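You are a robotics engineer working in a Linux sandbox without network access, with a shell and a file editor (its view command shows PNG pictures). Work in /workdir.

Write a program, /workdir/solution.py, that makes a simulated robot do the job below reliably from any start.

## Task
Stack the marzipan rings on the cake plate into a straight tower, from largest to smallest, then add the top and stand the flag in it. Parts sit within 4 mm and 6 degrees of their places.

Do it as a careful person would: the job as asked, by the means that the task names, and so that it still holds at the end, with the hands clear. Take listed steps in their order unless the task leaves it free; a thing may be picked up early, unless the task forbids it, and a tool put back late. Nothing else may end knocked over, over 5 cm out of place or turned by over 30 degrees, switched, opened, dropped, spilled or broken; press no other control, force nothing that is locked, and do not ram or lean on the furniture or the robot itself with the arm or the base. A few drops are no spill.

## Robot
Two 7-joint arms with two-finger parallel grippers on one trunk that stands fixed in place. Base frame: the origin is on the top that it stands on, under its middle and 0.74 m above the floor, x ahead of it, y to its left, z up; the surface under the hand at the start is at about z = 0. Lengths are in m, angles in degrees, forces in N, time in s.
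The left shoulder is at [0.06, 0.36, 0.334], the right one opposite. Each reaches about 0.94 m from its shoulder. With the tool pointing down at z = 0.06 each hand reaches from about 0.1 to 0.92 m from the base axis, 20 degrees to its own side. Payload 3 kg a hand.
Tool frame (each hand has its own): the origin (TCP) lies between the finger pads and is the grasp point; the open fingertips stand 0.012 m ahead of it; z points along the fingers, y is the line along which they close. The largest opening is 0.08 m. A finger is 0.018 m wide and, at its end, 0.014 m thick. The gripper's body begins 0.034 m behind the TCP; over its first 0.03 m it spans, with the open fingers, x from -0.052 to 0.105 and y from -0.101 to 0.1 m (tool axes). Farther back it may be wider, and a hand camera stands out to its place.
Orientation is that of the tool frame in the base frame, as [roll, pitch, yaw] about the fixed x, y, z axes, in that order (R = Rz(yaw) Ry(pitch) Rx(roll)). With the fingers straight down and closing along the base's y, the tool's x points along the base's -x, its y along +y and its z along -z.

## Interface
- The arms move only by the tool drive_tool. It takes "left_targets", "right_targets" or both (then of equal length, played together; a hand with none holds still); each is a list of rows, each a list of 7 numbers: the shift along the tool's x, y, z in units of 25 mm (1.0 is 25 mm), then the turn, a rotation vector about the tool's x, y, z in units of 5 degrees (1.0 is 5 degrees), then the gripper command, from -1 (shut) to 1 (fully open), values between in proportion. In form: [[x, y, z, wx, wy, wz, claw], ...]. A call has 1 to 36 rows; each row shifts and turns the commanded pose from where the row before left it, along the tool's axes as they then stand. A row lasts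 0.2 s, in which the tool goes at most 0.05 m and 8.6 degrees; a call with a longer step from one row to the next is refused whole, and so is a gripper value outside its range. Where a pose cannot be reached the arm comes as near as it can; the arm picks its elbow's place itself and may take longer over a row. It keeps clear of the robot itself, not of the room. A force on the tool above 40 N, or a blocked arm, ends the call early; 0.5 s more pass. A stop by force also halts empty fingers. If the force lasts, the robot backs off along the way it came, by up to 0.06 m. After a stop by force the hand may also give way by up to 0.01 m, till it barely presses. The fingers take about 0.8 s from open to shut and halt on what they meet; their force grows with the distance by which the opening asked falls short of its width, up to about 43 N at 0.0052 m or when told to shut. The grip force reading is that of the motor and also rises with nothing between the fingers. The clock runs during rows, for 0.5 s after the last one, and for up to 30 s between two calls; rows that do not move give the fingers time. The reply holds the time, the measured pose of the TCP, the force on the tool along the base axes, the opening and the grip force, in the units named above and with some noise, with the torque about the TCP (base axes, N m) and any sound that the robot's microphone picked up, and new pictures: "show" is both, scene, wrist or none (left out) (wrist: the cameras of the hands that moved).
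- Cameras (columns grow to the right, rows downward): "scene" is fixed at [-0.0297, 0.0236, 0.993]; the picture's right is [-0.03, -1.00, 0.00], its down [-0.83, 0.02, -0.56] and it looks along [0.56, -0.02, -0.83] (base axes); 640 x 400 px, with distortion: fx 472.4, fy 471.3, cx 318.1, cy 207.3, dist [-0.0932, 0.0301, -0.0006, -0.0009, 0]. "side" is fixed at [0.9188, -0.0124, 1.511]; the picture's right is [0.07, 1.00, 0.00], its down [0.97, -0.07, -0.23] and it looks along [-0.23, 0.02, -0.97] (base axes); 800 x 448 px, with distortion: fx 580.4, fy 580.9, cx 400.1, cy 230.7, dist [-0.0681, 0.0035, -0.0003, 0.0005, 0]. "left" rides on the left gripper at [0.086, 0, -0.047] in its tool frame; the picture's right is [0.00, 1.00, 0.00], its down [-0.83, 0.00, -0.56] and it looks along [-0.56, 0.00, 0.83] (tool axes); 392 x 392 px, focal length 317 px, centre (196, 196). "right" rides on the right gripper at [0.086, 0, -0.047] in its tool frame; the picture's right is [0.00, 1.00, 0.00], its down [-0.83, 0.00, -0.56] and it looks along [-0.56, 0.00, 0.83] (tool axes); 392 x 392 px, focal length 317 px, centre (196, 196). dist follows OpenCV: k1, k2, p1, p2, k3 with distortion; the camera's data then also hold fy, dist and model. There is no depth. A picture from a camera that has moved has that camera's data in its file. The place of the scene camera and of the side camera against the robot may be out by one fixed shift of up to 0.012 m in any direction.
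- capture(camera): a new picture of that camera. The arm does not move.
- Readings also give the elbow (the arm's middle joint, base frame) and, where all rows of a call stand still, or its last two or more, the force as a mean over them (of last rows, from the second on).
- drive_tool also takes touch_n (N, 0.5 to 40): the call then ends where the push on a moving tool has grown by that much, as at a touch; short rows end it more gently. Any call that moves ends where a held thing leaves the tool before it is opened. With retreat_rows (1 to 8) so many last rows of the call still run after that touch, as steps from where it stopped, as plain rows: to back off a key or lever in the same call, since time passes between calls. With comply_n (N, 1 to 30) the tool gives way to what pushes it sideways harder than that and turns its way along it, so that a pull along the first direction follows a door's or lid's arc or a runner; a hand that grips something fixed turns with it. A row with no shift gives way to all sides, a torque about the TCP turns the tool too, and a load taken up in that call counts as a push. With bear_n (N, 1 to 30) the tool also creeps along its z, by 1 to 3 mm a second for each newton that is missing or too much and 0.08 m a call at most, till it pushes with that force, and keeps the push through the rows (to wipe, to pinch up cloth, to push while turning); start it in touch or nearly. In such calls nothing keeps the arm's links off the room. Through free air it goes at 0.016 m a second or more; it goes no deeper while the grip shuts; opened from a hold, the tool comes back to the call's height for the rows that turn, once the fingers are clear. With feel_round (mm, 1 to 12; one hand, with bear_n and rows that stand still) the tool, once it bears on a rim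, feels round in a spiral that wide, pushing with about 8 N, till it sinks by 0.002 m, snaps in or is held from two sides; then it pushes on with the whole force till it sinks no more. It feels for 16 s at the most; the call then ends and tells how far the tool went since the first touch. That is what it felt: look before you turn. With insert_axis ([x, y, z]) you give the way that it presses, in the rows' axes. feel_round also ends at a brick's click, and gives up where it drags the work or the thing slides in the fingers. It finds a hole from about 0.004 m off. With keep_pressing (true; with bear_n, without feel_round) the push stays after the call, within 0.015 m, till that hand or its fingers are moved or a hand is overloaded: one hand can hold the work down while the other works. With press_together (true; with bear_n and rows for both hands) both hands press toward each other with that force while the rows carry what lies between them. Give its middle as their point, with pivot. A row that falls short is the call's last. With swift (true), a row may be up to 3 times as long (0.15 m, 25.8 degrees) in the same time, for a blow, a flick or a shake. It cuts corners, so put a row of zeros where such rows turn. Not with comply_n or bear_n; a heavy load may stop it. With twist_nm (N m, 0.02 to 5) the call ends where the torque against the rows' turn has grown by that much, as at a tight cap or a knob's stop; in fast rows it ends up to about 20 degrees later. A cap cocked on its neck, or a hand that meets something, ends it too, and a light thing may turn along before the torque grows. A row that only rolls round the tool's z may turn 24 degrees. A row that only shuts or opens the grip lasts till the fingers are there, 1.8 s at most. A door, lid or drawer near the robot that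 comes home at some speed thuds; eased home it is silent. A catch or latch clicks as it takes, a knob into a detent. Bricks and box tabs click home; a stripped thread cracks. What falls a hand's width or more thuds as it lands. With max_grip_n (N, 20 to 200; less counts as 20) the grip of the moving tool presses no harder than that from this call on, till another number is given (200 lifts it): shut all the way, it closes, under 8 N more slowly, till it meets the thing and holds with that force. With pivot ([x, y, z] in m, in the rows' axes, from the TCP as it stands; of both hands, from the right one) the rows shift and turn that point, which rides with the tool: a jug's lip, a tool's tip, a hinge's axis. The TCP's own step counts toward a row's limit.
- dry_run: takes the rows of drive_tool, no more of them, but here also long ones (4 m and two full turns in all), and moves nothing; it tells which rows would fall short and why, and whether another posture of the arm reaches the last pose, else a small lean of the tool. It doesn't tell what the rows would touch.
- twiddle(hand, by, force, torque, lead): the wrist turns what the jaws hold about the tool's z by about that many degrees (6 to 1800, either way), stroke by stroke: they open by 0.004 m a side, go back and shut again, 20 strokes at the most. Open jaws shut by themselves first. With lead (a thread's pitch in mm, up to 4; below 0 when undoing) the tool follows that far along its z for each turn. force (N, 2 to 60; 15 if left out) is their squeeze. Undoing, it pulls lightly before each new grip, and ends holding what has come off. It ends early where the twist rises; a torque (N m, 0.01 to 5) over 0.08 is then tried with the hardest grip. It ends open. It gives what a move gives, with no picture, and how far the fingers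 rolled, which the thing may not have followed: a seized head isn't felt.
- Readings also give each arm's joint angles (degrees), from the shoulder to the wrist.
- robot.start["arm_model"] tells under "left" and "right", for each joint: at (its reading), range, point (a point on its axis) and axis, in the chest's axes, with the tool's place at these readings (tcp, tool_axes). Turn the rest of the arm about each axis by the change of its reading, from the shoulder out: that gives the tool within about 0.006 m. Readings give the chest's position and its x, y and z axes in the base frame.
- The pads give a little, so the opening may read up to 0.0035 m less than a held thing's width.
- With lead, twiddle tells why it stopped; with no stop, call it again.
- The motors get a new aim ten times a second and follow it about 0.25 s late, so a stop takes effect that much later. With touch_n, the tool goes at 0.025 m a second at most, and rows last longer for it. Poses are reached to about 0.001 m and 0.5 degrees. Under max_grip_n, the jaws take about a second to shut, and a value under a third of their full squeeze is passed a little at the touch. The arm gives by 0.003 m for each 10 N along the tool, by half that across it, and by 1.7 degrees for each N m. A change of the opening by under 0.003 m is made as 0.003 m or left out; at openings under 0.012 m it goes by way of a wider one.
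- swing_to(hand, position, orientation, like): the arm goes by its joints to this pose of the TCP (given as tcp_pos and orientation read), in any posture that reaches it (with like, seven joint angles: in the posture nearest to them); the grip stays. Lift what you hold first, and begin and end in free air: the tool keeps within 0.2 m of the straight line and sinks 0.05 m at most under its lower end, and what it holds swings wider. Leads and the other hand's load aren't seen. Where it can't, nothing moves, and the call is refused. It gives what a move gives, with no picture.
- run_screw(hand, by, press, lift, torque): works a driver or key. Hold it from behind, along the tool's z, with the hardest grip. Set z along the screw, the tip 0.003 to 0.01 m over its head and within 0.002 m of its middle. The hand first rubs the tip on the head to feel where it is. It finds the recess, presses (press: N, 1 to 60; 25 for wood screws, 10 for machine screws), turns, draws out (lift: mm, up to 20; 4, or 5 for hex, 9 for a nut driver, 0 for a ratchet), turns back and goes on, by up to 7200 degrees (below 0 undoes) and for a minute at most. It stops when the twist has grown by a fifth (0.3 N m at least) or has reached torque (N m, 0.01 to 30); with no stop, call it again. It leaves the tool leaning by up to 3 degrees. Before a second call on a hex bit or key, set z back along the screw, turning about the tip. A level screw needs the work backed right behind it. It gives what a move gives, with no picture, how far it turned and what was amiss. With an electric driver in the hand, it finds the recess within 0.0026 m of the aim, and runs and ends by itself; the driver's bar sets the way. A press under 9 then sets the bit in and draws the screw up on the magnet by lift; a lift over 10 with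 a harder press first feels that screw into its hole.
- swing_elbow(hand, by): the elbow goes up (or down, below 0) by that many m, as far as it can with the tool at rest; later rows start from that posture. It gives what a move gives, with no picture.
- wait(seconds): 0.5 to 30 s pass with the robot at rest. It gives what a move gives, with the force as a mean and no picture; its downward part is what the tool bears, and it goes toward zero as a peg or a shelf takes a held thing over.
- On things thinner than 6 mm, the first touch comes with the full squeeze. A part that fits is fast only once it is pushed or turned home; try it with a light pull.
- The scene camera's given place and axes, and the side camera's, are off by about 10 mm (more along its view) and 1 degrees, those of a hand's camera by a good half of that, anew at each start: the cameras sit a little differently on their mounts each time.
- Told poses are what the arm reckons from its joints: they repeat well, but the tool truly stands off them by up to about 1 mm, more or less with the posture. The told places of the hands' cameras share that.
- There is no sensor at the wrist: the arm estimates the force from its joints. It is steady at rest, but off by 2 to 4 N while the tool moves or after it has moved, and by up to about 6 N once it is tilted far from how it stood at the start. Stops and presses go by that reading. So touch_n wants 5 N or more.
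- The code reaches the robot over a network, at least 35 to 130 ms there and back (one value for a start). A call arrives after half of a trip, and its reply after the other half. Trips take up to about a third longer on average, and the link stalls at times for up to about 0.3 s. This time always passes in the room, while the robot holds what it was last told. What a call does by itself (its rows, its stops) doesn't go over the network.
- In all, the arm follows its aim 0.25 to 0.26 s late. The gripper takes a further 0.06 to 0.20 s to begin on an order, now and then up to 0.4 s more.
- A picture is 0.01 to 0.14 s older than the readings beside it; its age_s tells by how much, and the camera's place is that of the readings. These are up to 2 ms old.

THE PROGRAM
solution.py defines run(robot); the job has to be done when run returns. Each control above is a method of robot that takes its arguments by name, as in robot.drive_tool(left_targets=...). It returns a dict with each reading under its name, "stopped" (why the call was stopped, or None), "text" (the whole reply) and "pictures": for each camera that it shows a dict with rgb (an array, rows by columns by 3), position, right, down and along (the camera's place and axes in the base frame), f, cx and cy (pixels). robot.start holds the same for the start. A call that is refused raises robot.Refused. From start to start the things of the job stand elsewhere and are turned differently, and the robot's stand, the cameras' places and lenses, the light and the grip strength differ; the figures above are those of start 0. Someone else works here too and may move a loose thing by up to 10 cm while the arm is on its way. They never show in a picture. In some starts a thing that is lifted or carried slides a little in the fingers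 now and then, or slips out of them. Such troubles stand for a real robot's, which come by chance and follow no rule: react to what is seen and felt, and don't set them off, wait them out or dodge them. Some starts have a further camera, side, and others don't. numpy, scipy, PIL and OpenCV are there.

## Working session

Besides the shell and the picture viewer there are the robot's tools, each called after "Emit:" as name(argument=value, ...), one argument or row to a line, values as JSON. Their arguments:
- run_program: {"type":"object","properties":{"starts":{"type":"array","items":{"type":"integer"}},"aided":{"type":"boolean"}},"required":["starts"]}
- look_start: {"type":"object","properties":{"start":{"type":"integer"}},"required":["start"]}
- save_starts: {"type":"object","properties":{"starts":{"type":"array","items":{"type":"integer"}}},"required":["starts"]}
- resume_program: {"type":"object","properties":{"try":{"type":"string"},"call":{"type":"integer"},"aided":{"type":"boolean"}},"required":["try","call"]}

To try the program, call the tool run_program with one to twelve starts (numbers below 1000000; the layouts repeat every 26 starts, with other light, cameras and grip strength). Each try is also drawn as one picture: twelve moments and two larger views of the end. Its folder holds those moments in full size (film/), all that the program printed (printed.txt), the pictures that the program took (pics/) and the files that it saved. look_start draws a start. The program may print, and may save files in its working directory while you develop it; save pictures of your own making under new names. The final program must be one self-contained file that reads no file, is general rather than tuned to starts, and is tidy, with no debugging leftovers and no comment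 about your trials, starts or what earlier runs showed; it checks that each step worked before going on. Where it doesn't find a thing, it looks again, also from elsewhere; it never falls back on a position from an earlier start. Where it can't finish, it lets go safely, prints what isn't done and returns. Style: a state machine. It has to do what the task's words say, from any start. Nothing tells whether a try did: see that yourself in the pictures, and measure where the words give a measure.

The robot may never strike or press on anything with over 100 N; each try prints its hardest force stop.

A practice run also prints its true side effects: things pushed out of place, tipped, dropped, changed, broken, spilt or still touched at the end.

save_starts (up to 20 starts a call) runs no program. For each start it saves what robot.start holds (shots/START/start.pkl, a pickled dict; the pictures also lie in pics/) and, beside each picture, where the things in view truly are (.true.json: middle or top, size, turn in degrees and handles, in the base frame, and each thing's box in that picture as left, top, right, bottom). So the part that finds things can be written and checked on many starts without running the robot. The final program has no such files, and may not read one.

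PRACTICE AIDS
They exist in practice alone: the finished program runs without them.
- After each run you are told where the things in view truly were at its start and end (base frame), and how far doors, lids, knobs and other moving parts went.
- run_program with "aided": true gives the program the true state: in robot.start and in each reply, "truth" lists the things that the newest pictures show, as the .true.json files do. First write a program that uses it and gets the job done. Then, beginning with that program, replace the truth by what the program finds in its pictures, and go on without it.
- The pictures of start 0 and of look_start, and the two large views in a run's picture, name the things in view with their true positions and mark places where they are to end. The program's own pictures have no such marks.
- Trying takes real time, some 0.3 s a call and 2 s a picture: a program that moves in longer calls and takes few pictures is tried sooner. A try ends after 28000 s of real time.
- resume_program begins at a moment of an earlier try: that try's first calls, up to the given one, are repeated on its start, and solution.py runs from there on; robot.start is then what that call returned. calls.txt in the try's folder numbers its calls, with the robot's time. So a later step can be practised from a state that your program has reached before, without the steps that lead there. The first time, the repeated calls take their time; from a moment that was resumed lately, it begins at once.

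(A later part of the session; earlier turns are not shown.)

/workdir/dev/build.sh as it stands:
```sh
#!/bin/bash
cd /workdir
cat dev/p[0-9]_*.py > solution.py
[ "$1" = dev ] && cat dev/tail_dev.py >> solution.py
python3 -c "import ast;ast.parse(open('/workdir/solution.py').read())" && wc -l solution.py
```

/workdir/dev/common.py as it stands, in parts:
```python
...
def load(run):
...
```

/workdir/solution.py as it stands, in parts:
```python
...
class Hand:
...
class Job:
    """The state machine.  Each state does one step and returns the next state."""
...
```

```bash
cd /workdir && sed -n '14,75p' runs/009_start0/printed.txt | sed -E 's/q=\[[^]]*\]//' | cut -c1-280; ls runs/009_start0 runs/009_start0/pics | head -60
```

```text
   [14] t=49.4 cpu=0.2 inspect/travel 145 mm ring r 7 p=[0.4108, -0.4782, 0.0648] o=[175.2, 7.5, -150.3] F=[0.2, -0.9, 0.8] gap=0.0344 0.1  
   [15] t=52.3 cpu=0.1 grasp 145 mm ring r 11 p=[0.4155, -0.4728, 0.0222] o=[175.7, 7.6, -150.4] F=[0.1, -0.3, 0.0] gap=0.0344 0.1  
DEV share at grip 0.7710843373493976 0.29642857142857143
   [16] t=54.3 cpu=0.0 grasp 145 mm ring r 3 p=[0.4154, -0.4728, 0.0222] o=[175.7, 7.6, -150.3] F=[-0.4, -0.4, -0.2] gap=0.0177 1.2  
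   [17] t=55.6 cpu=0.0 grasp 145 mm ring r 3 p=[0.4154, -0.4727, 0.0221] o=[175.7, 7.6, -150.3] F=[-0.1, -0.4, 0.0] gap=0.0238 0.0  
   [18] t=57.0 cpu=0.0 grasp 145 mm ring r 3 p=[0.4153, -0.4727, 0.0222] o=[175.6, 7.6, -150.3] F=[-0.5, -0.2, 0.3] gap=0.0171 6.2  
   [19] t=58.6 cpu=0.1 grasp 145 mm ring r 5 p=[0.4123, -0.4772, 0.0562] o=[175.8, 7.6, -150.3] F=[1.6, -1.3, -1.4] gap=0.0169 5.3   held true [ 0.4 63.   8.8] tilt 8 est [-0.1 63.9  9.2]
   [20] t=64.3 cpu=0.1 carry/travel 145 mm ring r 25 p=[0.4978, -0.0611, 0.0952] o=[179.7, 0.4, -150.3] F=[0.4, -1.2, -1.3] gap=0.0169 5.3   held true [ 0.4 63.6 10.5] tilt 1 est [-0.1 63.9  9.2]
DEV imprint 0.922 [-0.5 -0.  -0. ] [-0.  -2.3 -0. ]
   [21] t=66.1 cpu=0.1 set_down/put 145 mm ring r 6 p=[0.4963, -0.0613, 0.0484] o=[179.9, -2.5, -150.1] F=[-0.2, -1.1, 0.1] gap=0.0169 5.0   held true [ 0.5 63.2 10.5] tilt 3 est [-0.7 64.1  9.1]
DEV imprint 0.928 [-0.5 -0.   0. ] [-0.  -2.4  0. ]
   [22] t=67.3 cpu=0.0 set_down/put 145 mm ring r 3 p=[0.4964, -0.0626, 0.0439] o=[179.8, -2.4, -150.2] F=[-0.8, 0.0, -0.5] gap=0.0169 5.3   held true [ 0.6 63.4 10.2] tilt 3 est [-0.8 64.1  9.1]
   [23] t=68.7 cpu=0.0 set_down/put/let_go 145 mm ring r 3 p=[0.4964, -0.0626, 0.0438] o=[179.8, -2.4, -150.2] F=[-0.9, 0.0, 0.4] gap=0.0298 0.0   MOVED 145 mm ring [ 0.464 -0.008  0.034]->[ 0.464 -0.008  0.031] tilt 0
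   [24] t=70.2 cpu=0.0 set_down/put/let_go 145 mm ring r 5 p=[0.4975, -0.0616, 0.0789] o=[179.8, -2.4, -150.2] F=[0.3, -2.2, -1.4] gap=0.0298 0.1  
   [25] t=72.0 cpu=0.1 verify/look/travel 145 mm ring r 6 p=[0.4373, -0.0195, 0.1557] o=[-179.6, 0.0, -150.5] F=[1.1, -0.3, 0.9] gap=0.08 0.0  
145 mm ring: in place, 2.0 mm and 0.3 degrees off
   [26] t=76.0 cpu=0.4 inspect/look/use/travel 135 mm ring r 15 p=[0.6608, -0.4607, 0.332] o=[179.9, 0.0, -179.7] F=[-0.2, -0.8, -1.5] gap=0.08 0.1  
   [27] t=79.2 cpu=0.1 inspect/look/travel 135 mm ring l 13 p=[0.4042, 0.2248, 0.1664] o=[179.9, -0.1, 109.9] F=[0.5, 1.1, 1.5] gap=0.08 0.1  
   [28] t=81.3 cpu=0.3 inspect/travel 135 mm ring l 6 p=[0.4756, 0.1994, 0.0718] o=[-180.0, 0.3, 110.0] F=[1.0, 0.9, 1.5] gap=0.0344 0.1  
   [29] t=84.3 cpu=0.1 grasp 135 mm ring l 12 p=[0.4754, 0.1994, 0.0268] o=[-180.0, 0.3, 110.0] F=[0.0, 1.9, 1.9] gap=0.0344 0.1  
DEV share at grip 0.9615384615384616 0.2815884476534296
   [30] t=86.3 cpu=0.0 grasp 135 mm ring l 3 p=[0.4758, 0.1988, 0.0269] o=[-179.6, 0.2, 110.0] F=[0.8, 0.3, 0.4] gap=0.0188 0.0  
   [31] t=87.7 cpu=0.0 grasp 135 mm ring l 3 p=[0.4758, 0.1988, 0.0269] o=[-179.6, 0.2, 110.0] F=[0.9, 0.3, 0.5] gap=0.0249 0.0  
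   [32] t=89.5 cpu=0.0 grasp 135 mm ring l 3 p=[0.4758, 0.1988, 0.0269] o=[-179.7, 0.2, 110.0] F=[0.8, 0.0, 0.5] gap=0.0152 42.6  stopped in row 3 (left hand): the held thing left the tool; the commanded pose is now the measured one
   [33] t=90.9 cpu=0.0 grasp 135 mm ring l 3 p=[0.4758, 0.1988, 0.0268] o=[-179.7, 0.2, 110.0] F=[0.8, 0.2, 0.5] gap=0.0217 0.0  
   [34] t=92.0 cpu=0.0 grasp 135 mm ring l 3 p=[0.4758, 0.1988, 0.0268] o=[-179.7, 0.2, 110.0] F=[0.8, 0.2, 0.5] gap=0.0217 0.1  
   [35] t=93.4 cpu=0.0 grasp 135 mm ring l 3 p=[0.4758, 0.1988, 0.0268] o=[-179.7, 0.2, 110.0] F=[0.8, 0.3, 0.5] gap=0.0277 0.1  
   [36] t=94.7 cpu=0.0 grasp 135 mm ring l 3 p=[0.4758, 0.1988, 0.0267] o=[-179.7, 0.2, 110.0] F=[0.8, 0.2, 0.5] gap=0.0207 0.0  
   [37] t=96.1 cpu=0.0 grasp 135 mm ring l 3 p=[0.4758, 0.1988, 0.0267] o=[-179.7, 0.2, 110.0] F=[0.8, 0.2, 0.6] gap=0.0268 0.1  
   [38] t=97.4 cpu=0.0 grasp 135 mm ring l 3 p=[0.4758, 0.1988, 0.0266] o=[-179.7, 0.2, 110.0] F=[0.7, 0.3, 0.5] gap=0.0198 0.1  
   [39] t=98.8 cpu=0.0 grasp 135 mm ring l 3 p=[0.4757, 0.1988, 0.0266] o=[-179.7, 0.2, 110.0] F=[0.8, 0.1, 0.5] gap=0.0258 0.1  
135 mm ring: the fingers did not close on it
   [40] t=100.5 cpu=0.0 recover 135 mm ring l 6 p=[0.4759, 0.1991, 0.0671] o=[-179.7, 0.2, 110.0] F=[-0.4, 2.1, 0.4] gap=0.0258 0.0  
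   [41] t=102.5 cpu=0.2 inspect/look/travel 135 mm ring l 6 p=[0.4039, 0.2246, 0.1665] o=[179.8, -0.1, 110.0] F=[1.0, 1.8, 1.6] gap=0.0798 0.1  
135 mm ring: it is no longer where it was
   [42] t=104.5 cpu=0.2 recover 135 mm ring l 6 p=[0.404, 0.224, 0.2068] o=[179.8, -0.1, 110.0] F=[2.3, 1.5, 1.1] gap=0.0798 0.0  
   [43] t=107.9 cpu=0.1 search/lookouts/look/travel 135 mm ring l 14 p=[0.3498, 0.1785, 0.2779] o=[-179.8, -10.2, 179.9] F=[1.7, 2.7, 2.4] gap=0.0798 0.1  
   [44] t=110.9 cpu=0.6 inspect/look/travel 135 mm ring l 9 p=[0.3903, 0.2058, 0.1629] o=[179.9, -0.1, 150.3] F=[0.9, 2.9, 0.8] gap=0.0798 0.1  
135 mm ring: it is no longer where it was
   [45] t=112.8 cpu=0.2 recover 135 mm ring l 6 p=[0.3895, 0.2062, 0.2027] o=[179.9, -0.1, 150.3] F=[0.2, 1.8, 1.3] gap=0.0798 0.0  
   [46] t=115.2 cpu=0.1 search/lookouts/look/travel 135 mm ring l 9 p=[0.359, 0.1808, 0.2776] o=[180.0, -10.0, 179.6] F=[2.2, 2.3, 1.0] gap=0.0798 0.0  
   [47] t=118.4 cpu=0.7 inspect/look/travel 135 mm ring l 10 p=[0.3936, 0.2134, 0.1641] o=[-179.9, -0.2, 140.3] F=[0.1, 2.1, 3.1] gap=0.0798 0.0  
135 mm ring: it is no longer where it was
   [48] t=120.5 cpu=0.3 recover 135 mm ring l 6 p=[0.3934, 0.2138, 0.2039] o=[-179.9, -0.2, 140.3] F=[-0.5, 1.3, 1.7] gap=0.0798 0.1  
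   [49] t=123.1 cpu=0.0 search/lookouts/look/travel 135 mm ring l 10 p=[0.358, 0.1808, 0.2764] o=[-179.8, -9.9, 179.9] F=[0.5, 2.0, 1.9] gap=0.0798 0.0  
   [50] t=126.0 cpu=0.5 search/lookouts/look/travel 135 mm ring l 9 p=[0.5284, 0.2185, 0.4526] o=[179.7, -21.7, -180.0] F=[1.6, 1.7, 1.8] gap=0.0798 0.1  
   [51] t=129.2 cpu=0.6 search/lookouts/look/use/travel 135 mm ring l 10 p=[0.659, 0.46, 0.3334] o=[-179.7, -0.3, 180.0] F=[-0.3, 1.8, 0.6] gap=0.0798 0.0  
   [52] t=131.8 cpu=0.1 search/lookouts/look/travel 135 mm ring r 10 p=[0.5303, -0.2186, 0.4544] o=[179.9, -21.9, 180.0] F=[-1.6, -0.9, -1.0] gap=0.08 0.0  
   [53] t=135.0 cpu=0.6 search/lookouts/look/use/travel 135 mm ring r 10 p=[0.659, -0.4598, 0.334] o=[180.0, -0.2, 180.0] F=[0.9, 0.4, 0.3] gap=0.08 0.2  
   [54] t=140.4 cpu=0.1 search/lookouts/look/travel 135 mm ring l 24 p=[0.6986, 0.0641, 0.2925] o=[180.0, -34.0, 59.9] F=[0.9, 2.0, 0.3] gap=0.0798 0.0  
   [55] t=146.7 cpu=0.3 search/lookouts/look/travel 135 mm ring l 27 p=[0.4921, 0.0991, 0.2931] o=[179.8, -33.8, -179.8] F=[2.8, 1.1, 2.0] gap=0.0798 0.1  
   [56] t=149.7 cpu=0.3 search/lookouts/look/travel 135 mm ring l 11 p=[0.4417, 0.4194, 0.2925] o=[179.8, -33.9, -179.7] F=[1.3, -0.9, 2.8] gap=0.0798 0.2  
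   [57] t=154.7 cpu=0.4 search/lookouts/look/travel 135 mm ring l 20 p=[0.7264, 0.3775, 0.2929] o=[-180.0, -33.7, 99.8] F=[-0.8, 0.3, 0.7] gap=0.0798 0.1  
   [58] t=159.3 cpu=0.2 search/lookouts/look/use/travel 135 mm ring l 19 p=[0.6599, 0.4598, 0.3346] o=[-179.9, -0.4, -179.9] F=[-0.7, 2.7, 1.3] gap=0.0798 0.0  
   [59] t=164.7 cpu=0.1 search/lookouts/look/travel 135 mm ring r 24 p=[0.6979, -0.0625, 0.2931] o=[-179.9, -34.3, -60.3] F=[1.1, -2.7, 0.2] gap=0.08 0.1  
   [60] t=169.6 cpu=0.5 search/lookouts/look/travel 135 mm ring r 19 p=[0.3701, -0.1683, 0.2791] o=[179.8, -4.1, -139.7] F=[1.5, 0.1, 0.7] gap=0.08 0.1  
   [61] t=173.2 cpu=0.5 search/lookouts/look/travel 135 mm ring r 13 p=[0.4433, -0.4191, 0.2946] o=[179.9, -33.9, -179.8] F=[-1.2, -1.1, 0.3] gap=0.08 0.0  
   [62] t=178.1 cpu=0.3 search/lookouts/look/travel 135 mm ring r 20 p=[0.7269, -0.3775, 0.294] o=[179.9, -34.0, -100.0] F=[0.0, -1.1, 1.0] gap=0.08 0.1  
   [63] t=182.7 cpu=0.2 search/lookouts/look/use/travel 135 mm ring r 19 p=[0.6595, -0.4603, 0.3349] o=[-179.8, -0.1, 179.9] F=[0.5, -1.2, -2.1] gap=0.08 0.0  
   [64] t=185.9 cpu=0.0 search/lookouts/look/travel 135 mm ring l 13 p=[0.3576, 0.1815, 0.2753] o=[179.7, -9.7, -179.8] F=[1.3, 3.0, 2.1] gap=0.0798 0.1  
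   [65] t=190.2 cpu=2.0 inspect/look/travel 135 mm ring l 9 p=[0.3904, 0.2056, 0.1637] o=[179.9, 0.0, 150.0] F=[1.1, 1.5, 2.9] gap=0.0798 0.0  
135 mm ring: it is no longer where it was
runs/009_start0:
calls.txt
film
film.png
log.pkl
pics
printed.txt
solution.py

runs/009_start0/pics:
000_left.json
000_left.png
000_right.json
000_right.png
000_scene.json
000_scene.png
000_side.json
000_side.png
002_left.json
002_left.png
003_left.json
003_left.png
005_left.json
005_left.png
006_left.json
006_left.png
008_left.json
008_left.png
011_right.json
011_right.png
012_right.json
012_right.png
013_right.json
013_right.png
015_right.json
015_right.png
016_right.json
016_right.png
018_right.json
018_right.png
020_right.json
020_right.png
021_right.json
021_right.png
028_right.json
028_right.png
030_right.json
030_right.png
035_right.json
035_right.png
038_left.json
038_left.png
039_left.json
039_left.png
041_left.json
041_left.png
056_left.json
056_left.png
059_left.json
059_left.png
```

View /workdir/runs/009_start0/film.png

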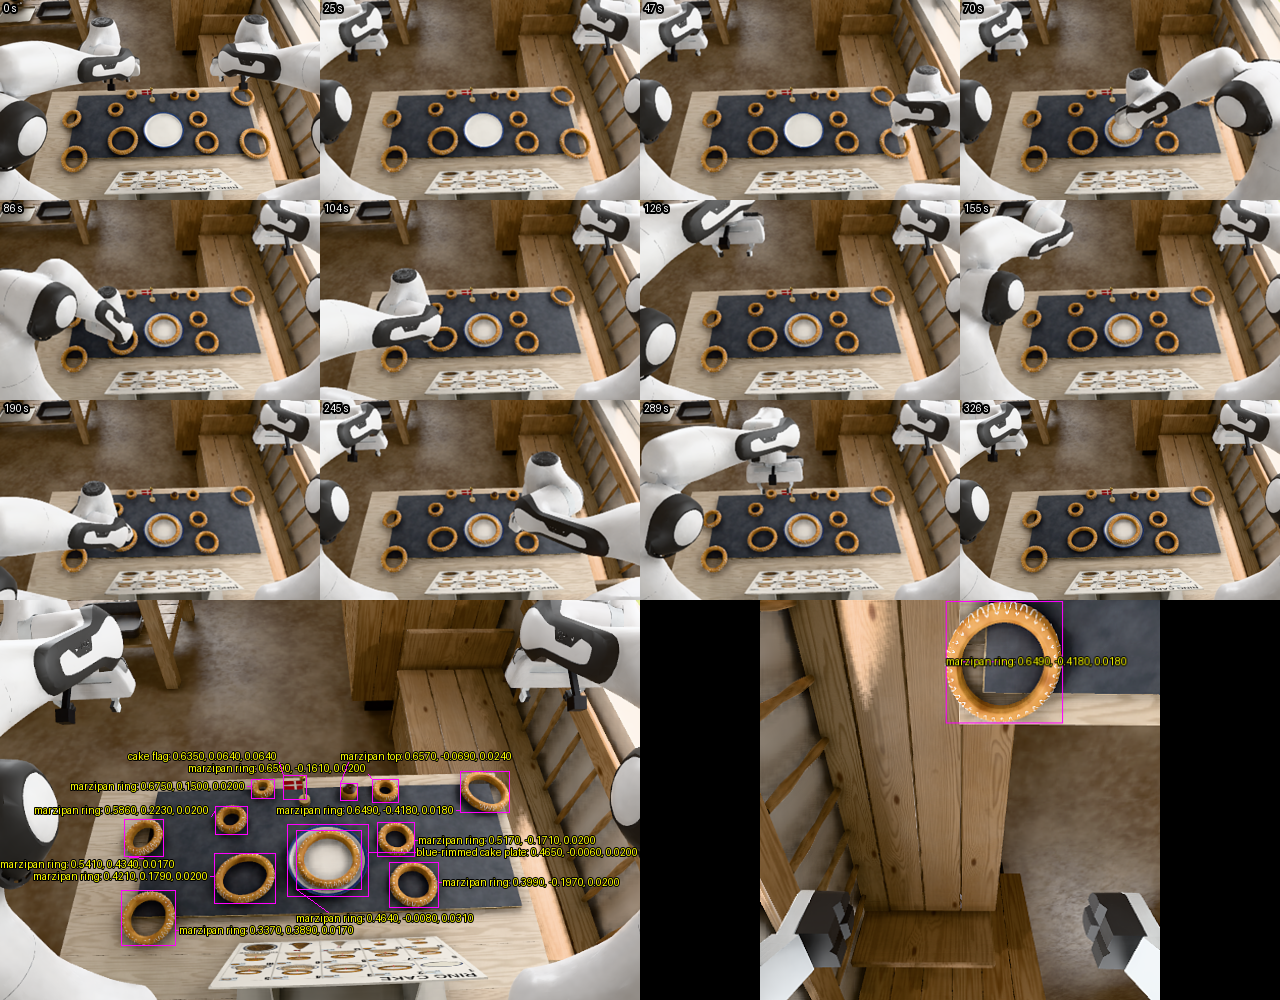

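```bash
cd /workdir && sed -n '28,42p' runs/009_start0/calls.txt | cut -c1-330; python3 - <<'EOF'
import pickle
st,log=pickle.load(open('/workdir/runs/009_start0/log.pkl','rb'))
for i in (29,30,31,32): print(i+1,log[i][1]['text'][:900]); print()
print({k:v for k,v in st.items() if k not in('pictures','arm_model','truth','text')})
EOF
```

```text
28 81.3 s drive_tool
29 84.3 s drive_tool
30 86.3 s drive_tool
31 87.7 s drive_tool
32 89.5 s drive_tool
33 90.9 s drive_tool
34 92.0 s drive_tool
35 93.4 s drive_tool
36 94.7 s drive_tool
37 96.1 s drive_tool
38 97.4 s drive_tool
39 98.8 s drive_tool
40 100.5 s drive_tool
41 102.5 s drive_tool
42 104.5 s drive_tool
30 time_s: 86.3
left_tcp_pos: [0.4758, 0.1988, 0.0269]
left_orientation: [-179.6, 0.2, 110.0]
left_contact_force: [0.8, 0.3, 0.4]
left_mean force: [0.86, 0.73, 1.15]
left_torque: [-0.12, 0.12, 0.08]
left_finger_gap: 0.0188
left_grasp_force: 0.0
left_joint angles: [16.9, 23.0, 3.2, 145.2, -4.2, 12.1, -46.1]
left_elbow: [0.249, 0.2981, 0.593]
right_tcp_pos: [0.6609, -0.4603, 0.3322]
right_orientation: [179.9, 0.0, -179.7]
right_contact_force: [0.0, -0.2, -0.5]
right_mean force: [-0.15, -0.36, -0.62]
right_torque: [-0.04, 0.05, -0.03]
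right_finger_gap: 0.08
right_grasp_force: 0.0
right_joint angles: [-9.4, 10.6, -0.1, 104.8, 0.1, 64.7, -9.8]
right_elbow: [0.1971, -0.3831, 0.6291]
left joints allow a turn about the tool's z of: [210.0, -210.0]
chest position: [-0.0002, 0.0001, 0.3343]
chest axes: [[1.0, 0.0, 0.0], [0.0, 1.0, 0.0], [0.0, 0.0, 1.0]]

31 time_s: 87.7
left_tcp_pos: [0.4758, 0.1988, 0.0269]
left_orientation: [-179.6, 0.2, 110.0]
left_contact_force: [0.9, 0.3, 0.5]
left_mean force: [0.78, 0.23, 0.48]
left_torque: [-0.12, 0.13, 0.07]
left_finger_gap: 0.0249
left_grasp_force: 0.0
left_joint angles: [16.9, 23.0, 3.2, 145.2, -4.2, 12.1, -46.1]
left_elbow: [0.249, 0.2981, 0.593]
right_tcp_pos: [0.6609, -0.4603, 0.3322]
right_orientation: [179.9, 0.0, -179.7]
right_contact_force: [-0.2, -0.3, -0.7]
right_mean force: [-0.16, -0.38, -0.61]
right_torque: [-0.03, 0.03, -0.03]
right_finger_gap: 0.08
right_grasp_force: 0.0
right_joint angles: [-9.4, 10.6, -0.1, 104.8, 0.1, 64.6, -9.8]
right_elbow: [0.1971, -0.3831, 0.6291]
left joints allow a turn about the tool's z of: [210.0, -210.0]
chest position: [-0.0002, 0.0001, 0.3343]
chest axes: [[1.0, 0.0, 0.0], [0.0, 1.0, 0.0], [0.0, 0.0, 1.0]]

32 time_s: 89.5
left_tcp_pos: [0.4758, 0.1988, 0.0269]
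left_orientation: [-179.7, 0.2, 110.0]
left_contact_force: [0.8, 0.0, 0.5]
left_mean force: [0.82, 0.17, 0.55]
left_torque: [-0.11, 0.09, 0.12]
left_finger_gap: 0.0152
left_grasp_force: 42.6
left_joint angles: [17.0, 23.0, 3.1, 145.2, -4.2, 12.0, -46.0]
left_elbow: [0.2489, 0.2969, 0.5931]
right_tcp_pos: [0.6609, -0.4603, 0.3322]
right_orientation: [179.9, 0.0, -179.7]
right_contact_force: [-0.2, -0.6, -0.6]
right_mean force: [-0.19, -0.38, -0.59]
right_torque: [-0.01, 0.02, -0.03]
right_finger_gap: 0.08
right_grasp_force: 0.1
right_joint angles: [-9.4, 10.6, -0.1, 104.8, 0.1, 64.7, -9.8]
right_elbow: [0.1971, -0.3831, 0.6291]
left joints allow a turn about the tool's z of: [210.0, -210.0]
chest position: [-0.0002, 0.0001, 0.3343]
chest axes: [[1.0, 0.0, 0.0], [0.0, 1.0, 0.0], [0.0, 0.0, 1.0]]
stopped in row 3 (left hand): the held thin

33 time_s: 90.9
left_tcp_pos: [0.4758, 0.1988, 0.0268]
left_orientation: [-179.7, 0.2, 110.0]
left_contact_force: [0.8, 0.2, 0.5]
left_mean force: [0.8, 0.19, 0.5]
left_torque: [-0.11, 0.13, 0.09]
left_finger_gap: 0.0217
left_grasp_force: 0.0
left_joint angles: [17.0, 23.0, 3.1, 145.2, -4.2, 12.0, -46.0]
left_elbow: [0.2489, 0.2969, 0.5931]
right_tcp_pos: [0.6609, -0.4603, 0.3322]
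right_orientation: [179.9, 0.0, -179.7]
right_contact_force: [-0.3, -0.4, -0.7]
right_mean force: [-0.18, -0.38, -0.61]
right_torque: [-0.03, 0.02, -0.04]
right_finger_gap: 0.08
right_grasp_force: 0.0
right_joint angles: [-9.4, 10.6, -0.1, 104.8, 0.1, 64.7, -9.8]
right_elbow: [0.1971, -0.3831, 0.6291]
left joints allow a turn about the tool's z of: [210.0, -210.0]
chest position: [-0.0002, 0.0001, 0.3343]
chest axes: [[1.0, 0.0, 0.0], [0.0, 1.0, 0.0], [0.0, 0.0, 1.0]]

{'stopped': None, 'time_s': 0.0, 'left_tcp_pos': [0.5835, 0.1847, 0.25], 'left_orientation': [-180.0, 0.1, 180.0], 'left_contact_force': [0.0, 0.0, 0.0], 'left_torque': [0.0, 0.0, 0.0], 'left_finger_gap': 0.08, 'left_grasp_force': 0.0, 'left_joint angles': [12.5, 6.2, 6.1, 123.6, -0.9, 50.2, 19.1], 'left_elbow': [0.171, 0.3262, 0.639], 'right_tcp_pos': [0.5597, -0.2857, 0.2665], 'right_orientation': [-180.0, 0.0, 179.9], 'right_contact_force': [0.0, 0.0, 0.0], 'right_torque': [0.0, 0.0, 0.0], 'right_finger_gap': 0.08, 'right_grasp_force': 0.0, 'right_joint angles': [4.8, -2.6, 3.6, 132.0, 0.2, 50.6, 8.3], 'right_elbow': [0.1269, -0.3488, 0.6531], 'chest position': [-0.0002, 0.0001, 0.3343], 'chest axes': [[1.0, 0.0, 0.0], [0.0, 1.0, 0.0], [0.0, 0.0, 1.0]]}
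```

```bash
cd /workdir && for s in 9 1; do echo start $s; grep -E "cpu=.* grasp .* [lr] 3 " runs/009_start$s/printed.txt | sed -E 's/p=\[[^]]*\] o=\[[^]]*\] F=\[[^]]*\] //; s/q=\[[^]]*\]//; s/cpu=[0-9.]* //' | cut -c1-200; done
```

```text
start 9
   [16] t=53.0 grasp 145 mm ring r 3 gap=0.0178 1.4  
   [17] t=54.5 grasp 145 mm ring r 3 gap=0.0238 0.0  
   [18] t=55.9 grasp 145 mm ring r 3 gap=0.0176 3.8  
   [19] t=57.3 grasp 145 mm ring r 3 gap=0.0236 0.1  
   [20] t=58.9 grasp 145 mm ring r 3 gap=0.0176 4.0  
   [21] t=60.3 grasp 145 mm ring r 3 gap=0.0236 0.1  
   [22] t=61.7 grasp 145 mm ring r 3 gap=0.0174 5.5  
   [34] t=91.0 grasp 135 mm ring l 3 gap=0.0184 1.3  
   [35] t=92.5 grasp 135 mm ring l 3 gap=0.0244 0.0  
   [36] t=93.9 grasp 135 mm ring l 3 gap=0.0176 7.3  
   [37] t=95.3 grasp 135 mm ring l 3 gap=0.0236 0.0  
   [38] t=96.7 grasp 135 mm ring l 3 gap=0.0178 4.9  
   [50] t=122.4 grasp 125 mm ring r 3 gap=0.0178 4.9  
   [62] t=150.2 grasp 115 mm ring l 3 gap=0.0178 4.2   MOVED side [ 0.5    0.323 -0.357]->[ 0.425  0.323 -0.357] tilt 0 MOVED side [ 0.425  0.323 -0.357]->[ 0.5    0.323 -0.357] tilt 0
   [63] t=151.6 grasp 115 mm ring l 3 gap=0.0238 0.0   MOVED side [ 0.5    0.323 -0.357]->[ 0.425  0.323 -0.357] tilt 0 MOVED side [ 0.425  0.323 -0.357]->[ 0.5    0.323 -0.357] tilt 0
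   [64] t=153.0 grasp 115 mm ring l 3 gap=0.0178 5.6   MOVED side [ 0.5    0.323 -0.357]->[ 0.425  0.323 -0.357] tilt 0 MOVED side [ 0.425  0.323 -0.357]->[ 0.5    0.323 -0.357] tilt 0
   [76] t=181.4 grasp 105 mm ring r 3 gap=0.0178 4.3  
   [88] t=208.4 grasp 95 mm ring l 3 gap=0.0174 5.3  
   [100] t=236.2 grasp 85 mm ring r 3 gap=0.0182 5.2  
   [115] t=269.2 grasp 75 mm ring l 3 gap=0.0184 5.1   MOVED side [ 0.425  0.323 -0.357]->[ 0.5    0.323 -0.357] tilt 0 MOVED side [ 0.5    0.323 -0.357]->[ 0.425  0.323 -0.357] tilt 0
   [127] t=297.6 grasp 65 mm ring r 3 gap=0.0634 2.6  
   [128] t=299.1 grasp 65 mm ring r 3 gap=0.0694 0.1  
   [129] t=300.5 grasp 65 mm ring r 3 gap=0.0632 4.3  
   [141] t=327.5 grasp 55 mm ring l 3 gap=0.0532 2.5  
   [142] t=328.9 grasp 55 mm ring l 3 gap=0.0592 0.0  
   [143] t=330.3 grasp 55 mm ring l 3 gap=0.0528 3.7  
   [155] t=358.0 grasp top r 3 gap=0.0408 2.3  
   [156] t=359.4 grasp top r 3 gap=0.0468 0.0  
   [157] t=360.8 grasp top r 3 gap=0.0404 3.4  
start 1
   [22] t=72.8 grasp 145 mm ring r 3 gap=0.017 0.6  
   [23] t=74.0 grasp 145 mm ring r 3 gap=0.0232 0.2  
   [24] t=75.8 grasp 145 mm ring r 3 gap=0.0161 7.2  
   [25] t=77.2 grasp 145 mm ring r 3 gap=0.022 0.0  
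   [26] t=78.6 grasp 145 mm ring r 3 gap=0.0164 6.4  
   [38] t=105.8 grasp 135 mm ring l 3 gap=0.0177 0.1  
   [39] t=107.2 grasp 135 mm ring l 3 gap=0.0239 0.0  
   [40] t=108.5 grasp 135 mm ring l 3 gap=0.017 5.4  
   [52] t=134.6 grasp 125 mm ring r 3 gap=0.018 3.0  
   [53] t=135.9 grasp 125 mm ring r 3 gap=0.0239 0.1  
   [54] t=137.9 grasp 125 mm ring r 3 gap=0.0174 19.8  
   [55] t=139.3 grasp 125 mm ring r 3 gap=0.0236 0.0  
   [56] t=140.6 grasp 125 mm ring r 3 gap=0.0195 0.1  
   [57] t=142.0 grasp 125 mm ring r 3 gap=0.0254 0.1  
   [58] t=143.3 grasp 125 mm ring r 3 gap=0.0177 0.5  
   [59] t=144.7 grasp 125 mm ring r 3 gap=0.0239 0.0  
   [60] t=146.1 grasp 125 mm ring r 3 gap=0.017 5.7  
```

```bash
cd /workdir && dev/build.sh && cat >> solution.py <<'EOF'


import pickle, random
class Done(Exception): pass
def run(robot):
    rng = random.Random(5); data = []
    def cmd(h, tag, mm, rows=3, **kw):
        r = robot.drive_tool(**{h + '_targets': [[0] * 6 + [2 * mm / 80 - 1]] * rows}, show='none', **kw)
        data.append((tag, mm, rows, kw, r['time_s'], r[h + '_finger_gap'] * 1000, r[h + '_grasp_force'], r['stopped']))
        return r
    def pinch(hand, hold):
        h = hand.name
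        w = 18.6
        for tag, kw in (('ring', {}), ('ringmax', dict(max_grip_n=20))):
            for i in range(24):
                cmd(h, tag + ' open', rng.choice([24, 27, 32]), 1, **kw)
                cmd(h, tag, round(rng.uniform(16.6, 17.6), 2), rng.choice([1, 3]), **kw)
                r = robot.wait(seconds=0.5); data.append((tag + ' wait', 0, 0, {}, r['time_s'], r[h + '_finger_gap'] * 1000, r[h + '_grasp_force'], r['stopped']))
        raise Done
    for i in range(30):
        cmd('left', 'air open', round(rng.uniform(23, 36), 2), 1)
        cmd('left', 'air', round(rng.uniform(16, 19), 2), rng.choice([1, 3]))
    at = 30
    cmd('left', 'small', at)
    for i in range(20):
        at = round(at + rng.choice([-1, 1]) * rng.uniform(0.5, 6), 2)
        cmd('left', 'small', at)
    cmd('left', 'small', 80)
    Hand.pinch = pinch
    Hand.set_fingers = lambda self, o: None
    try:
        Job(robot).run()
    except Done:
        pass
    finally:
        pickle.dump(data, open('grip.pkl', 'wb'))
EOF
```

```text
1395 solution.py
```

Emit:
run_program(
  starts=[0,1,9,2],
)

```text
start 0: the program ran to its end; ended at 308 s after 241 calls; force stops 0; side effects: rc ring0 broken; picture: runs/010_start0/film.png
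truly, at the start (base frame, m): blue-rimmed cake plate middle [0.465, -0.006, 0.02], turned 90.0 degrees; marzipan ring middle [0.384, -0.417, 0.018], turned 97.0 degrees; marzipan ring middle [0.42, 0.179, 0.02], turned 90.0 degrees; marzipan ring middle [0.649, -0.418, 0.018], turned 159.0 degrees; marzipan ring middle [0.337, 0.388, 0.018], turned 23.0 degrees; marzipan ring middle [0.399, -0.197, 0.02], turned -11.0 degrees; marzipan ring middle [0.541, 0.434, 0.017], turned -63.0 degrees; marzipan ring middle [0.517, -0.171, 0.02], turned -93.0 degrees; marzipan ring middle [0.586, 0.223, 0.02], turned 90.0 degrees; marzipan ring middle [0.659, -0.161, 0.02], turned -85.0 degrees; marzipan ring middle [0.675, 0.15, 0.02], turned 128.0 degrees; marzipan top middle [0.657, -0.069, 0.024], turned -156.0 degrees; cake flag middle [0.635, 0.064, 0.064], turned 90.0 degrees; cake board middle [0.51, -0.006, 0.013], turned 90.0 degrees
truly, at the end (base frame, m): blue-rimmed cake plate middle [0.465, -0.006, 0.02], turned 90.0 degrees; marzipan ring middle [0.383, -0.417, 0.02], turned 96.0 degrees; marzipan ring middle [0.42, 0.179, 0.02], turned 90.0 degrees; marzipan ring middle [0.649, -0.418, 0.018], turned 159.0 degrees; marzipan ring middle [0.337, 0.389, 0.017], turned 23.0 degrees; marzipan ring middle [0.399, -0.197, 0.02], turned -11.0 degrees; marzipan ring middle [0.541, 0.434, 0.017], turned -63.0 degrees; marzipan ring middle [0.517, -0.171, 0.02], turned -93.0 degrees; marzipan ring middle [0.586, 0.223, 0.02], turned 90.0 degrees; marzipan ring middle [0.659, -0.161, 0.02], turned -85.0 degrees; marzipan ring middle [0.675, 0.15, 0.02], turned 128.0 degrees; marzipan top middle [0.657, -0.069, 0.024], turned -156.0 degrees; cake flag middle [0.635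, 0.064, 0.064], turned 90.0 degrees
DEV share at grip 0.5975609756097561 0.29285714285714287

start 1: the program ran to its end; ended at 329 s after 247 calls; force stops 0; side effects: none; picture: runs/010_start1/film.png
truly, at the start (base frame, m): blue-rimmed cake plate middle [0.515, -0.005, 0.02], turned 91.0 degrees; marzipan ring middle [0.481, -0.44, 0.019], turned 3.0 degrees; marzipan ring middle [0.468, 0.18, 0.02], turned 91.0 degrees; marzipan ring middle [0.674, -0.332, 0.02], turned -6.0 degrees; marzipan ring middle [0.366, 0.354, 0.017], turned 123.0 degrees; marzipan ring middle [0.492, -0.193, 0.02], turned -168.0 degrees; marzipan ring middle [0.645, 0.381, 0.02], turned 84.0 degrees; marzipan ring middle [0.617, -0.209, 0.02], turned 91.0 degrees; marzipan ring middle [0.617, 0.262, 0.02], turned 33.0 degrees; marzipan ring middle [0.725, -0.142, 0.02], turned -7.0 degrees; marzipan ring middle [0.66, 0.142, 0.02], turned 165.0 degrees; marzipan top middle [0.739, -0.043, 0.021], turned -67.0 degrees; cake flag middle [0.684, 0.068, 0.064], turned 91.0 degrees; cake board middle [0.56, -0.004, 0.013], turned 91.0 degrees; ring cake leaflet middle [0.246, -0.084, 0.133], turned 86.0 degrees
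truly, at the end (base frame, m): blue-rimmed cake plate middle [0.515, -0.005, 0.02], turned 91.0 degrees; marzipan ring middle [0.482, -0.439, 0.019], turned 2.0 degrees; marzipan ring middle [0.468, 0.18, 0.02], turned 91.0 degrees; marzipan ring middle [0.674, -0.332, 0.02], turned -6.0 degrees; marzipan ring middle [0.366, 0.354, 0.017], turned 123.0 degrees; marzipan ring middle [0.492, -0.193, 0.02], turned -168.0 degrees; marzipan ring middle [0.645, 0.381, 0.02], turned 84.0 degrees; marzipan ring middle [0.617, -0.209, 0.02], turned 91.0 degrees; marzipan ring middle [0.617, 0.262, 0.02], turned 33.0 degrees; marzipan ring middle [0.725, -0.142, 0.02], turned -7.0 degrees; marzipan ring middle [0.66, 0.142, 0.02], turned 165.0 degrees; marzipan top middle [0.74, -0.043, 0.02], turned -67.0 degrees; cake flag middle [0.684, 0.068, 0.064], turned 91.0 degrees
145 mm ring: the views of the plate disagree
DEV share at grip 0.7976190476190477 0.3

start 9: the program ran to its end; ended at 337 s after 241 calls; force stops 0; side effects: rc ring0 is still touched; picture: runs/010_start9/film.png
truly, at the start (base frame, m): blue-rimmed cake plate middle [0.467, -0.003, 0.02], turned 90.0 degrees; marzipan ring middle [0.363, -0.366, 0.02], turned -32.0 degrees; marzipan ring middle [0.421, 0.182, 0.02], turned 90.0 degrees; marzipan ring middle [0.631, -0.408, 0.02], turned 59.0 degrees; marzipan ring middle [0.373, 0.382, 0.02], turned 44.0 degrees; marzipan ring middle [0.407, -0.173, 0.02], turned -176.0 degrees; marzipan ring middle [0.621, 0.405, 0.02], turned -53.0 degrees; marzipan ring middle [0.569, -0.207, 0.02], turned 90.0 degrees; marzipan ring middle [0.579, 0.25, 0.02], turned -142.0 degrees; marzipan ring middle [0.638, -0.127, 0.02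], turned 90.0 degrees; marzipan ring middle [0.678, 0.217, 0.02], turned -1.0 degrees; marzipan top middle [0.675, -0.031, 0.024], turned -122.0 degrees; cake flag middle [0.637, 0.07, 0.064], turned 90.0 degrees; cake board middle [0.512, -0.003, 0.013], turned 90.0 degrees
truly, at the end (base frame, m): blue-rimmed cake plate middle [0.467, -0.003, 0.02], turned 90.0 degrees; marzipan ring middle [0.364, -0.365, 0.02], turned -33.0 degrees; marzipan ring middle [0.421, 0.182, 0.02], turned 90.0 degrees; marzipan ring middle [0.631, -0.408, 0.02], turned 59.0 degrees; marzipan ring middle [0.373, 0.382, 0.02], turned 44.0 degrees; marzipan ring middle [0.407, -0.173, 0.02], turned -176.0 degrees; marzipan ring middle [0.621, 0.405, 0.02], turned -53.0 degrees; marzipan ring middle [0.569, -0.207, 0.02], turned 90.0 degrees; marzipan ring middle [0.579, 0.25, 0.02], turned -142.0 degrees; marzipan ring middle [0.638, -0.127, 0.02], turned 90.0 degrees; marzipan ring middle [0.678, 0.217, 0.02], turned -1.0 degrees; marzipan top middle [0.675, -0.031, 0.024], turned -122.0 degrees; cake flag middle [0.637, 0.07, 0.064], turned 90.0 degrees; cake board middle [0.512, -0.003, 0.013], turned 90.0 degrees
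DEV share at grip 0.9402985074626866 0.2392857142857143

start 2: the program ran to its end; ended at 307 s after 241 calls; force stops 0; side effects: rc ring0 broken; rc ring0 is still touched; picture: runs/010_start2/film.png
truly, at the start (base frame, m): blue-rimmed cake plate middle [0.479, -0.021, 0.02], turned 90.0 degrees; marzipan ring middle [0.39, -0.403, 0.02], turned 104.0 degrees; marzipan ring middle [0.435, 0.164, 0.02], turned 90.0 degrees; marzipan ring middle [0.642, -0.45, 0.02], turned 106.0 degrees; marzipan ring middle [0.494, 0.415, 0.018], turned -136.0 degrees; marzipan ring middle [0.429, -0.233, 0.02], turned -16.0 degrees; marzipan ring middle [0.648, 0.363, 0.02], turned -9.0 degrees; marzipan ring middle [0.6, -0.245, 0.02], turned -2.0 degrees; marzipan ring middle [0.576, 0.229, 0.02], turned -178.0 degrees; marzipan ring middle [0.648, -0.147, 0.02], turned 90.0 degrees; marzipan ring middle [0.679, 0.151, 0.02], turned -18.0 degrees; marzipan top middle [0.591, 0.107, 0.024], turned 83.0 degrees; cake flag middle [0.65, 0.049, 0.064], turned 90.0 degrees; cake board middle [0.524, -0.021, 0.013], turned 90.0 degrees; ring cake leaflet middle [0.228, -0.038, 0.133], turned 87.0 degrees
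truly, at the end (base frame, m): blue-rimmed cake plate middle [0.479, -0.021, 0.02], turned 90.0 degrees; marzipan ring middle [0.389, -0.403, 0.019], turned 105.0 degrees; marzipan ring middle [0.435, 0.164, 0.02], turned 90.0 degrees; marzipan ring middle [0.642, -0.45, 0.02], turned 106.0 degrees; marzipan ring middle [0.494, 0.415, 0.018], turned -136.0 degrees; marzipan ring middle [0.429, -0.233, 0.02], turned -16.0 degrees; marzipan ring middle [0.648, 0.363, 0.02], turned -9.0 degrees; marzipan ring middle [0.6, -0.245, 0.02], turned -2.0 degrees; marzipan ring middle [0.576, 0.229, 0.02], turned -178.0 degrees; marzipan ring middle [0.648, -0.147, 0.02], turned 90.0 degrees; marzipan ring middle [0.679, 0.151, 0.02], turned -18.0 degrees; marzipan top middle [0.591, 0.107, 0.024], turned 83.0 degrees; cake flag middle [0.65, 0.049, 0.064], turned 90.0 degrees; cake board middle [0.524, -0.021, 0.013], turned 90.0 degrees
DEV share at grip 0.9342105263157895 0.2714285714285714
```

```bash
cd /workdir && python3 - <<'EOF'
import pickle,numpy as np
for s in (0,1,9,2):
    d=pickle.load(open(f'runs/010_start{s}/grip.pkl','rb'))
    print('== start',s)
    air=[(x[5]-x[1],x[6],x[4]-p[4]) for p,x in zip(d,d[1:]) if x[0] in('air','air open')]
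    a=np.array(air); print('air err',np.round(np.sort(a[:,0]),1)[[0,1,2,3,5,30,-6,-4,-3,-2,-1]],'F max',a[:,1].max())
    if s==0: print('small',[(round(x[1]-p[1],1),round(x[5]-x[1],1)) for p,x in zip(d,d[1:]) if x[0]=='small'])
    for tag in ('ring','ringmax'):
        print(tag,'  '.join(f"{d[i-1][1]}>{x[1]:.1f}/{x[2]}:{x[5]:.1f},{x[6]:.0f}N" +(f"~{d[i+1][5]:.1f},{d[i+1][6]:.0f}N" if abs(d[i+1][6]-x[6])>1 else '')+f"({x[4]-d[i-1][4]:.1f})"+('!' if x[7] else '') for i,x in enumerate(d) if x[0]==tag))
EOF
```

```text
== start 0
air err [-0.5 -0.5 -0.5 -0.4 -0.4  0.1  0.4  0.4  0.5  0.5  0.5] F max 0.2
small [(13.0, 0.2), (4.3, 0.1), (1.5, -1.4), (-3.9, -0.4), (6.0, -0.6), (-4.5, -0.0), (-5.9, 0.0), (0.7, -0.7), (5.0, 0.2), (4.1, 0.0), (-0.8, 0.8), (-4.9, -0.1), (5.1, -0.3), (-5.9, -0.5), (-4.0, -0.5), (1.1, -1.6), (2.6, -0.1), (-5.2, 0.1), (1.3, -1.2), (-5.9, -0.3), (5.8, -0.2), (53.6, 0.0)]
ring 32>17.3/3:17.7,2N(1.3)  27>16.9/3:17.5,3N(1.4)  24>16.7/1:17.5,5N~17.3,3N(0.9)  32>17.5/3:17.7,2N(1.4)  24>16.7/3:17.5,4N(1.3)  32>17.4/3:17.7,1N(1.4)  24>17.4/3:17.9,1N(1.3)  32>17.2/1:17.5,3N(1.0)  27>17.0/3:14.1,33N~16.9,0N(1.8)!  27>16.9/3:16.9,1N(1.3)  27>17.2/1:16.9,0N(1.0)  27>17.1/3:16.9,0N(1.5)  27>17.3/3:16.9,0N(1.3)  27>17.4/3:17.9,0N(1.4)  27>16.9/3:16.9,0N(1.3)  32>17.5/3:17.9,0N(1.4)  27>17.5/1:17.9,0N(1.1)  32>17.1/3:16.9,0N(1.4)  27>17.1/1:16.9,0N(0.9)  24>17.4/3:16.9,0N(1.4)  27>17.3/3:16.9,0N(1.3)  24>17.2/3:16.9,0N(1.4)  27>17.2/3:16.9,0N(1.3)  32>17.6/1:18.1,0N(0.9)
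ringmax 24>17.2/1:17.5,0N(1.0)  24>17.4/1:16.5,1N(1.5)  32>17.3/3:16.7,0N(2.3)  24>16.8/1:16.9,0N(0.9)  24>16.9/1:16.9,0N(1.0)  27>16.8/1:16.3,2N(1.6)  27>17.1/3:17.1,0N(1.6)  32>17.2/1:17.1,0N(1.4)  24>17.3/3:17.7,0N(1.3)  24>16.9/3:17.3,0N(1.1)  27>17.5/3:19.2,0N(1.6)  24>17.1/3:16.7,1N(1.4)  24>16.9/3:16.7,0N(1.3)  32>16.9/3:16.7,0N(1.8)  24>17.0/3:17.3,0N(1.3)  27>16.7/3:16.3,0N(1.6)  32>17.1/1:17.5,0N(1.3)  24>17.2/3:16.7,0N(1.4)  32>16.6/1:17.1,0N(1.3)  27>17.2/1:16.3,1N(1.7)  27>17.2/3:16.5,0N(1.9)  27>17.0/1:18.4,0N(1.1)  27>16.9/3:18.6,0N(1.6)  27>17.6/1:17.7,0N(1.1)
== start 1
air err [-0.6 -0.5 -0.5 -0.4 -0.4 -0.   0.4  0.5  0.5  0.5  0.6] F max 0.2
ring 32>17.3/3:17.4,0N(1.4)  27>16.9/3:17.4,0N(1.4)  24>16.7/1:17.0,3N(0.9)  32>17.5/3:18.0,0N(1.4)  24>16.7/3:15.2,31N~14.6,29N(1.4)!  32>17.4/3:17.7,0N(1.3)  24>17.4/3:17.7,0N(1.4)  32>17.2/1:16.7,0N(1.0)  27>17.0/3:16.7,0N(1.3)  27>16.9/3:16.7,0N(1.4)  27>17.2/1:17.7,0N(1.0)  27>17.1/3:16.7,0N(1.3)  27>17.3/3:17.7,0N(1.3)  27>17.4/3:17.7,0N(1.4)  27>16.9/3:16.7,0N(1.4)  32>17.5/3:17.7,0N(1.5)  27>17.5/1:17.7,0N(1.0)  32>17.1/3:16.7,0N(1.4)  27>17.1/1:16.7,0N(0.9)  24>17.4/3:17.7,0N(1.3)  27>17.3/3:17.7,0N(1.4)  24>17.2/3:16.7,0N(1.4)  27>17.2/3:16.7,0N(1.3)  32>17.6/1:17.7,0N(1.0)
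ringmax 24>17.2/1:16.7,0N(1.0)  24>17.4/1:17.0,0N(1.4)  32>17.3/3:17.4,0N(1.8)  24>16.8/1:16.7,0N(1.0)  24>16.9/1:16.7,0N(1.0)  27>16.8/1:16.4,2N(2.0)  27>17.1/3:16.4,1N(2.2)  32>17.2/1:17.4,0N(1.3)  24>17.3/3:17.4,0N(1.4)  24>16.9/3:17.4,0N(1.4)  27>17.5/3:16.7,0N(1.8)  24>17.1/3:16.7,0N(1.4)  24>16.9/3:16.7,0N(1.4)  32>16.9/3:16.7,0N(2.0)  24>17.0/3:16.7,0N(1.4)  27>16.7/3:16.1,2N~16.1,1N(2.0)  32>17.1/1:17.0,0N(2.3)  24>17.2/3:17.0,0N(1.4)  32>16.6/1:16.4,1N(1.6)  27>17.2/1:16.4,0N(1.8)  27>17.2/3:17.7,0N(1.3)  27>17.0/1:18.6,0N(1.1)  27>16.9/3:18.6,0N(1.6)  27>17.6/1:17.7,0N(1.2)
== start 9
air err [-0.6 -0.6 -0.6 -0.6 -0.6 -0.1  0.3  0.4  0.4  0.4  0.5] F max 0.2
ring 32>17.3/3:17.2,21N(1.9)!  27>16.9/3:16.0,21N(1.5)!  24>16.7/1:16.4,21N(1.2)  32>17.5/3:17.8,0N(1.4)  24>16.7/3:16.0,21N(1.2)!  32>17.4/3:17.8,0N(1.4)  24>17.4/3:17.8,0N(1.4)  32>17.2/1:17.2,1N(1.0)  27>17.0/3:17.2,0N(6.0)  27>16.9/3:17.4,0N(1.4)  27>17.2/1:17.4,0N(1.2)  27>17.1/3:17.4,0N(1.4)  27>17.3/3:17.4,0N(1.4)  27>17.4/3:17.4,0N(1.7)  27>16.9/3:17.2,2N(1.6)  32>17.5/3:17.2,1N(1.6)  27>17.5/1:17.4,0N(1.0)  32>17.1/3:17.4,0N(1.4)  27>17.1/1:17.4,0N(1.1)  24>17.4/3:17.4,0N(1.4)  27>17.3/3:17.4,0N(1.4)  24>17.2/3:17.4,0N(1.4)  27>17.2/3:17.4,0N(1.4)  32>17.6/1:17.4,0N(1.0)
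ringmax 24>17.2/1:17.4,0N(1.1)  24>17.4/1:17.4,0N(1.0)  32>17.3/3:17.4,0N(1.5)  24>16.8/1:17.2,2N(1.0)  24>16.9/1:17.4,1N(1.0)  27>16.8/1:17.2,2N(1.0)  27>17.1/3:17.4,0N(6.0)  32>17.2/1:17.4,0N(5.7)  24>17.3/3:17.4,0N(1.4)  24>16.9/3:17.4,0N(1.6)  27>17.5/3:17.4,0N(1.5)  24>17.1/3:17.4,0N(1.4)  24>16.9/3:17.2,1N(1.4)  32>16.9/3:17.2,1N(6.0)  24>17.0/3:17.2,0N(1.5)  27>16.7/3:17.2,2N(1.4)  32>17.1/1:17.2,0N(1.2)  24>17.2/3:17.2,1N(1.4)  32>16.6/1:17.2,2N(1.0)  27>17.2/1:17.2,0N(1.0)  27>17.2/3:17.2,0N(1.4)  27>17.0/1:17.2,0N(1.1)  27>16.9/3:17.2,0N(1.4)  27>17.6/1:17.2,0N(1.0)
== start 2
air err [-0.6 -0.6 -0.5 -0.5 -0.4 -0.1  0.4  0.4  0.5  0.5  0.6] F max 0.2
ring 32>17.3/3:17.8,3N(1.4)  27>16.9/3:17.8,3N(1.4)  24>16.7/1:17.5,5N(1.5)  32>17.5/3:18.2,1N(1.4)  24>16.7/3:17.5,5N(2.1)  32>17.4/3:16.4,28N~15.4,27N(1.8)!  24>17.4/3:17.1,0N(1.3)  32>17.2/1:17.1,0N(1.0)  27>17.0/3:17.1,0N(1.3)  27>16.9/3:17.1,0N(1.3)  27>17.2/1:17.1,0N(1.0)  27>17.1/3:17.1,0N(1.5)  27>17.3/3:17.1,0N(1.3)  27>17.4/3:17.1,0N(1.4)  27>16.9/3:17.1,0N(1.6)  32>17.5/3:17.1,0N(1.4)  27>17.5/1:17.1,0N(1.0)  32>17.1/3:17.1,0N(1.3)  27>17.1/1:17.1,0N(0.9)  24>17.4/3:17.1,0N(1.4)  27>17.3/3:17.1,0N(1.3)  24>17.2/3:17.1,0N(1.4)  27>17.2/3:17.1,0N(1.4)  32>17.6/1:17.1,0N(1.1)
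ringmax 24>17.2/1:17.1,0N(1.0)  24>17.4/1:17.1,0N(1.0)  32>17.3/3:18.2,0N(1.5)  24>16.8/1:17.1,0N(1.0)  24>16.9/1:17.1,0N(0.9)  27>16.8/1:16.8,0N(0.9)  27>17.1/3:16.8,0N(1.4)  32>17.2/1:16.8,0N(1.1)  24>17.3/3:17.8,0N(1.4)  24>16.9/3:16.8,0N(1.4)  27>17.5/3:17.5,0N(1.3)  24>17.1/3:17.5,0N(1.1)  24>16.9/3:17.5,0N(1.4)  32>16.9/3:18.5,0N(1.6)  24>17.0/3:17.5,0N(1.4)  27>16.7/3:16.8,0N(1.3)  32>17.1/1:17.8,0N(1.2)  24>17.2/3:16.8,0N(1.4)  32>16.6/1:17.8,0N(1.3)  27>17.2/1:17.5,0N(1.0)  27>17.2/3:17.5,0N(1.4)  27>17.0/1:17.5,0N(0.9)  27>16.9/3:16.8,1N(1.4)  27>17.6/1:16.8,0N(1.6)
```

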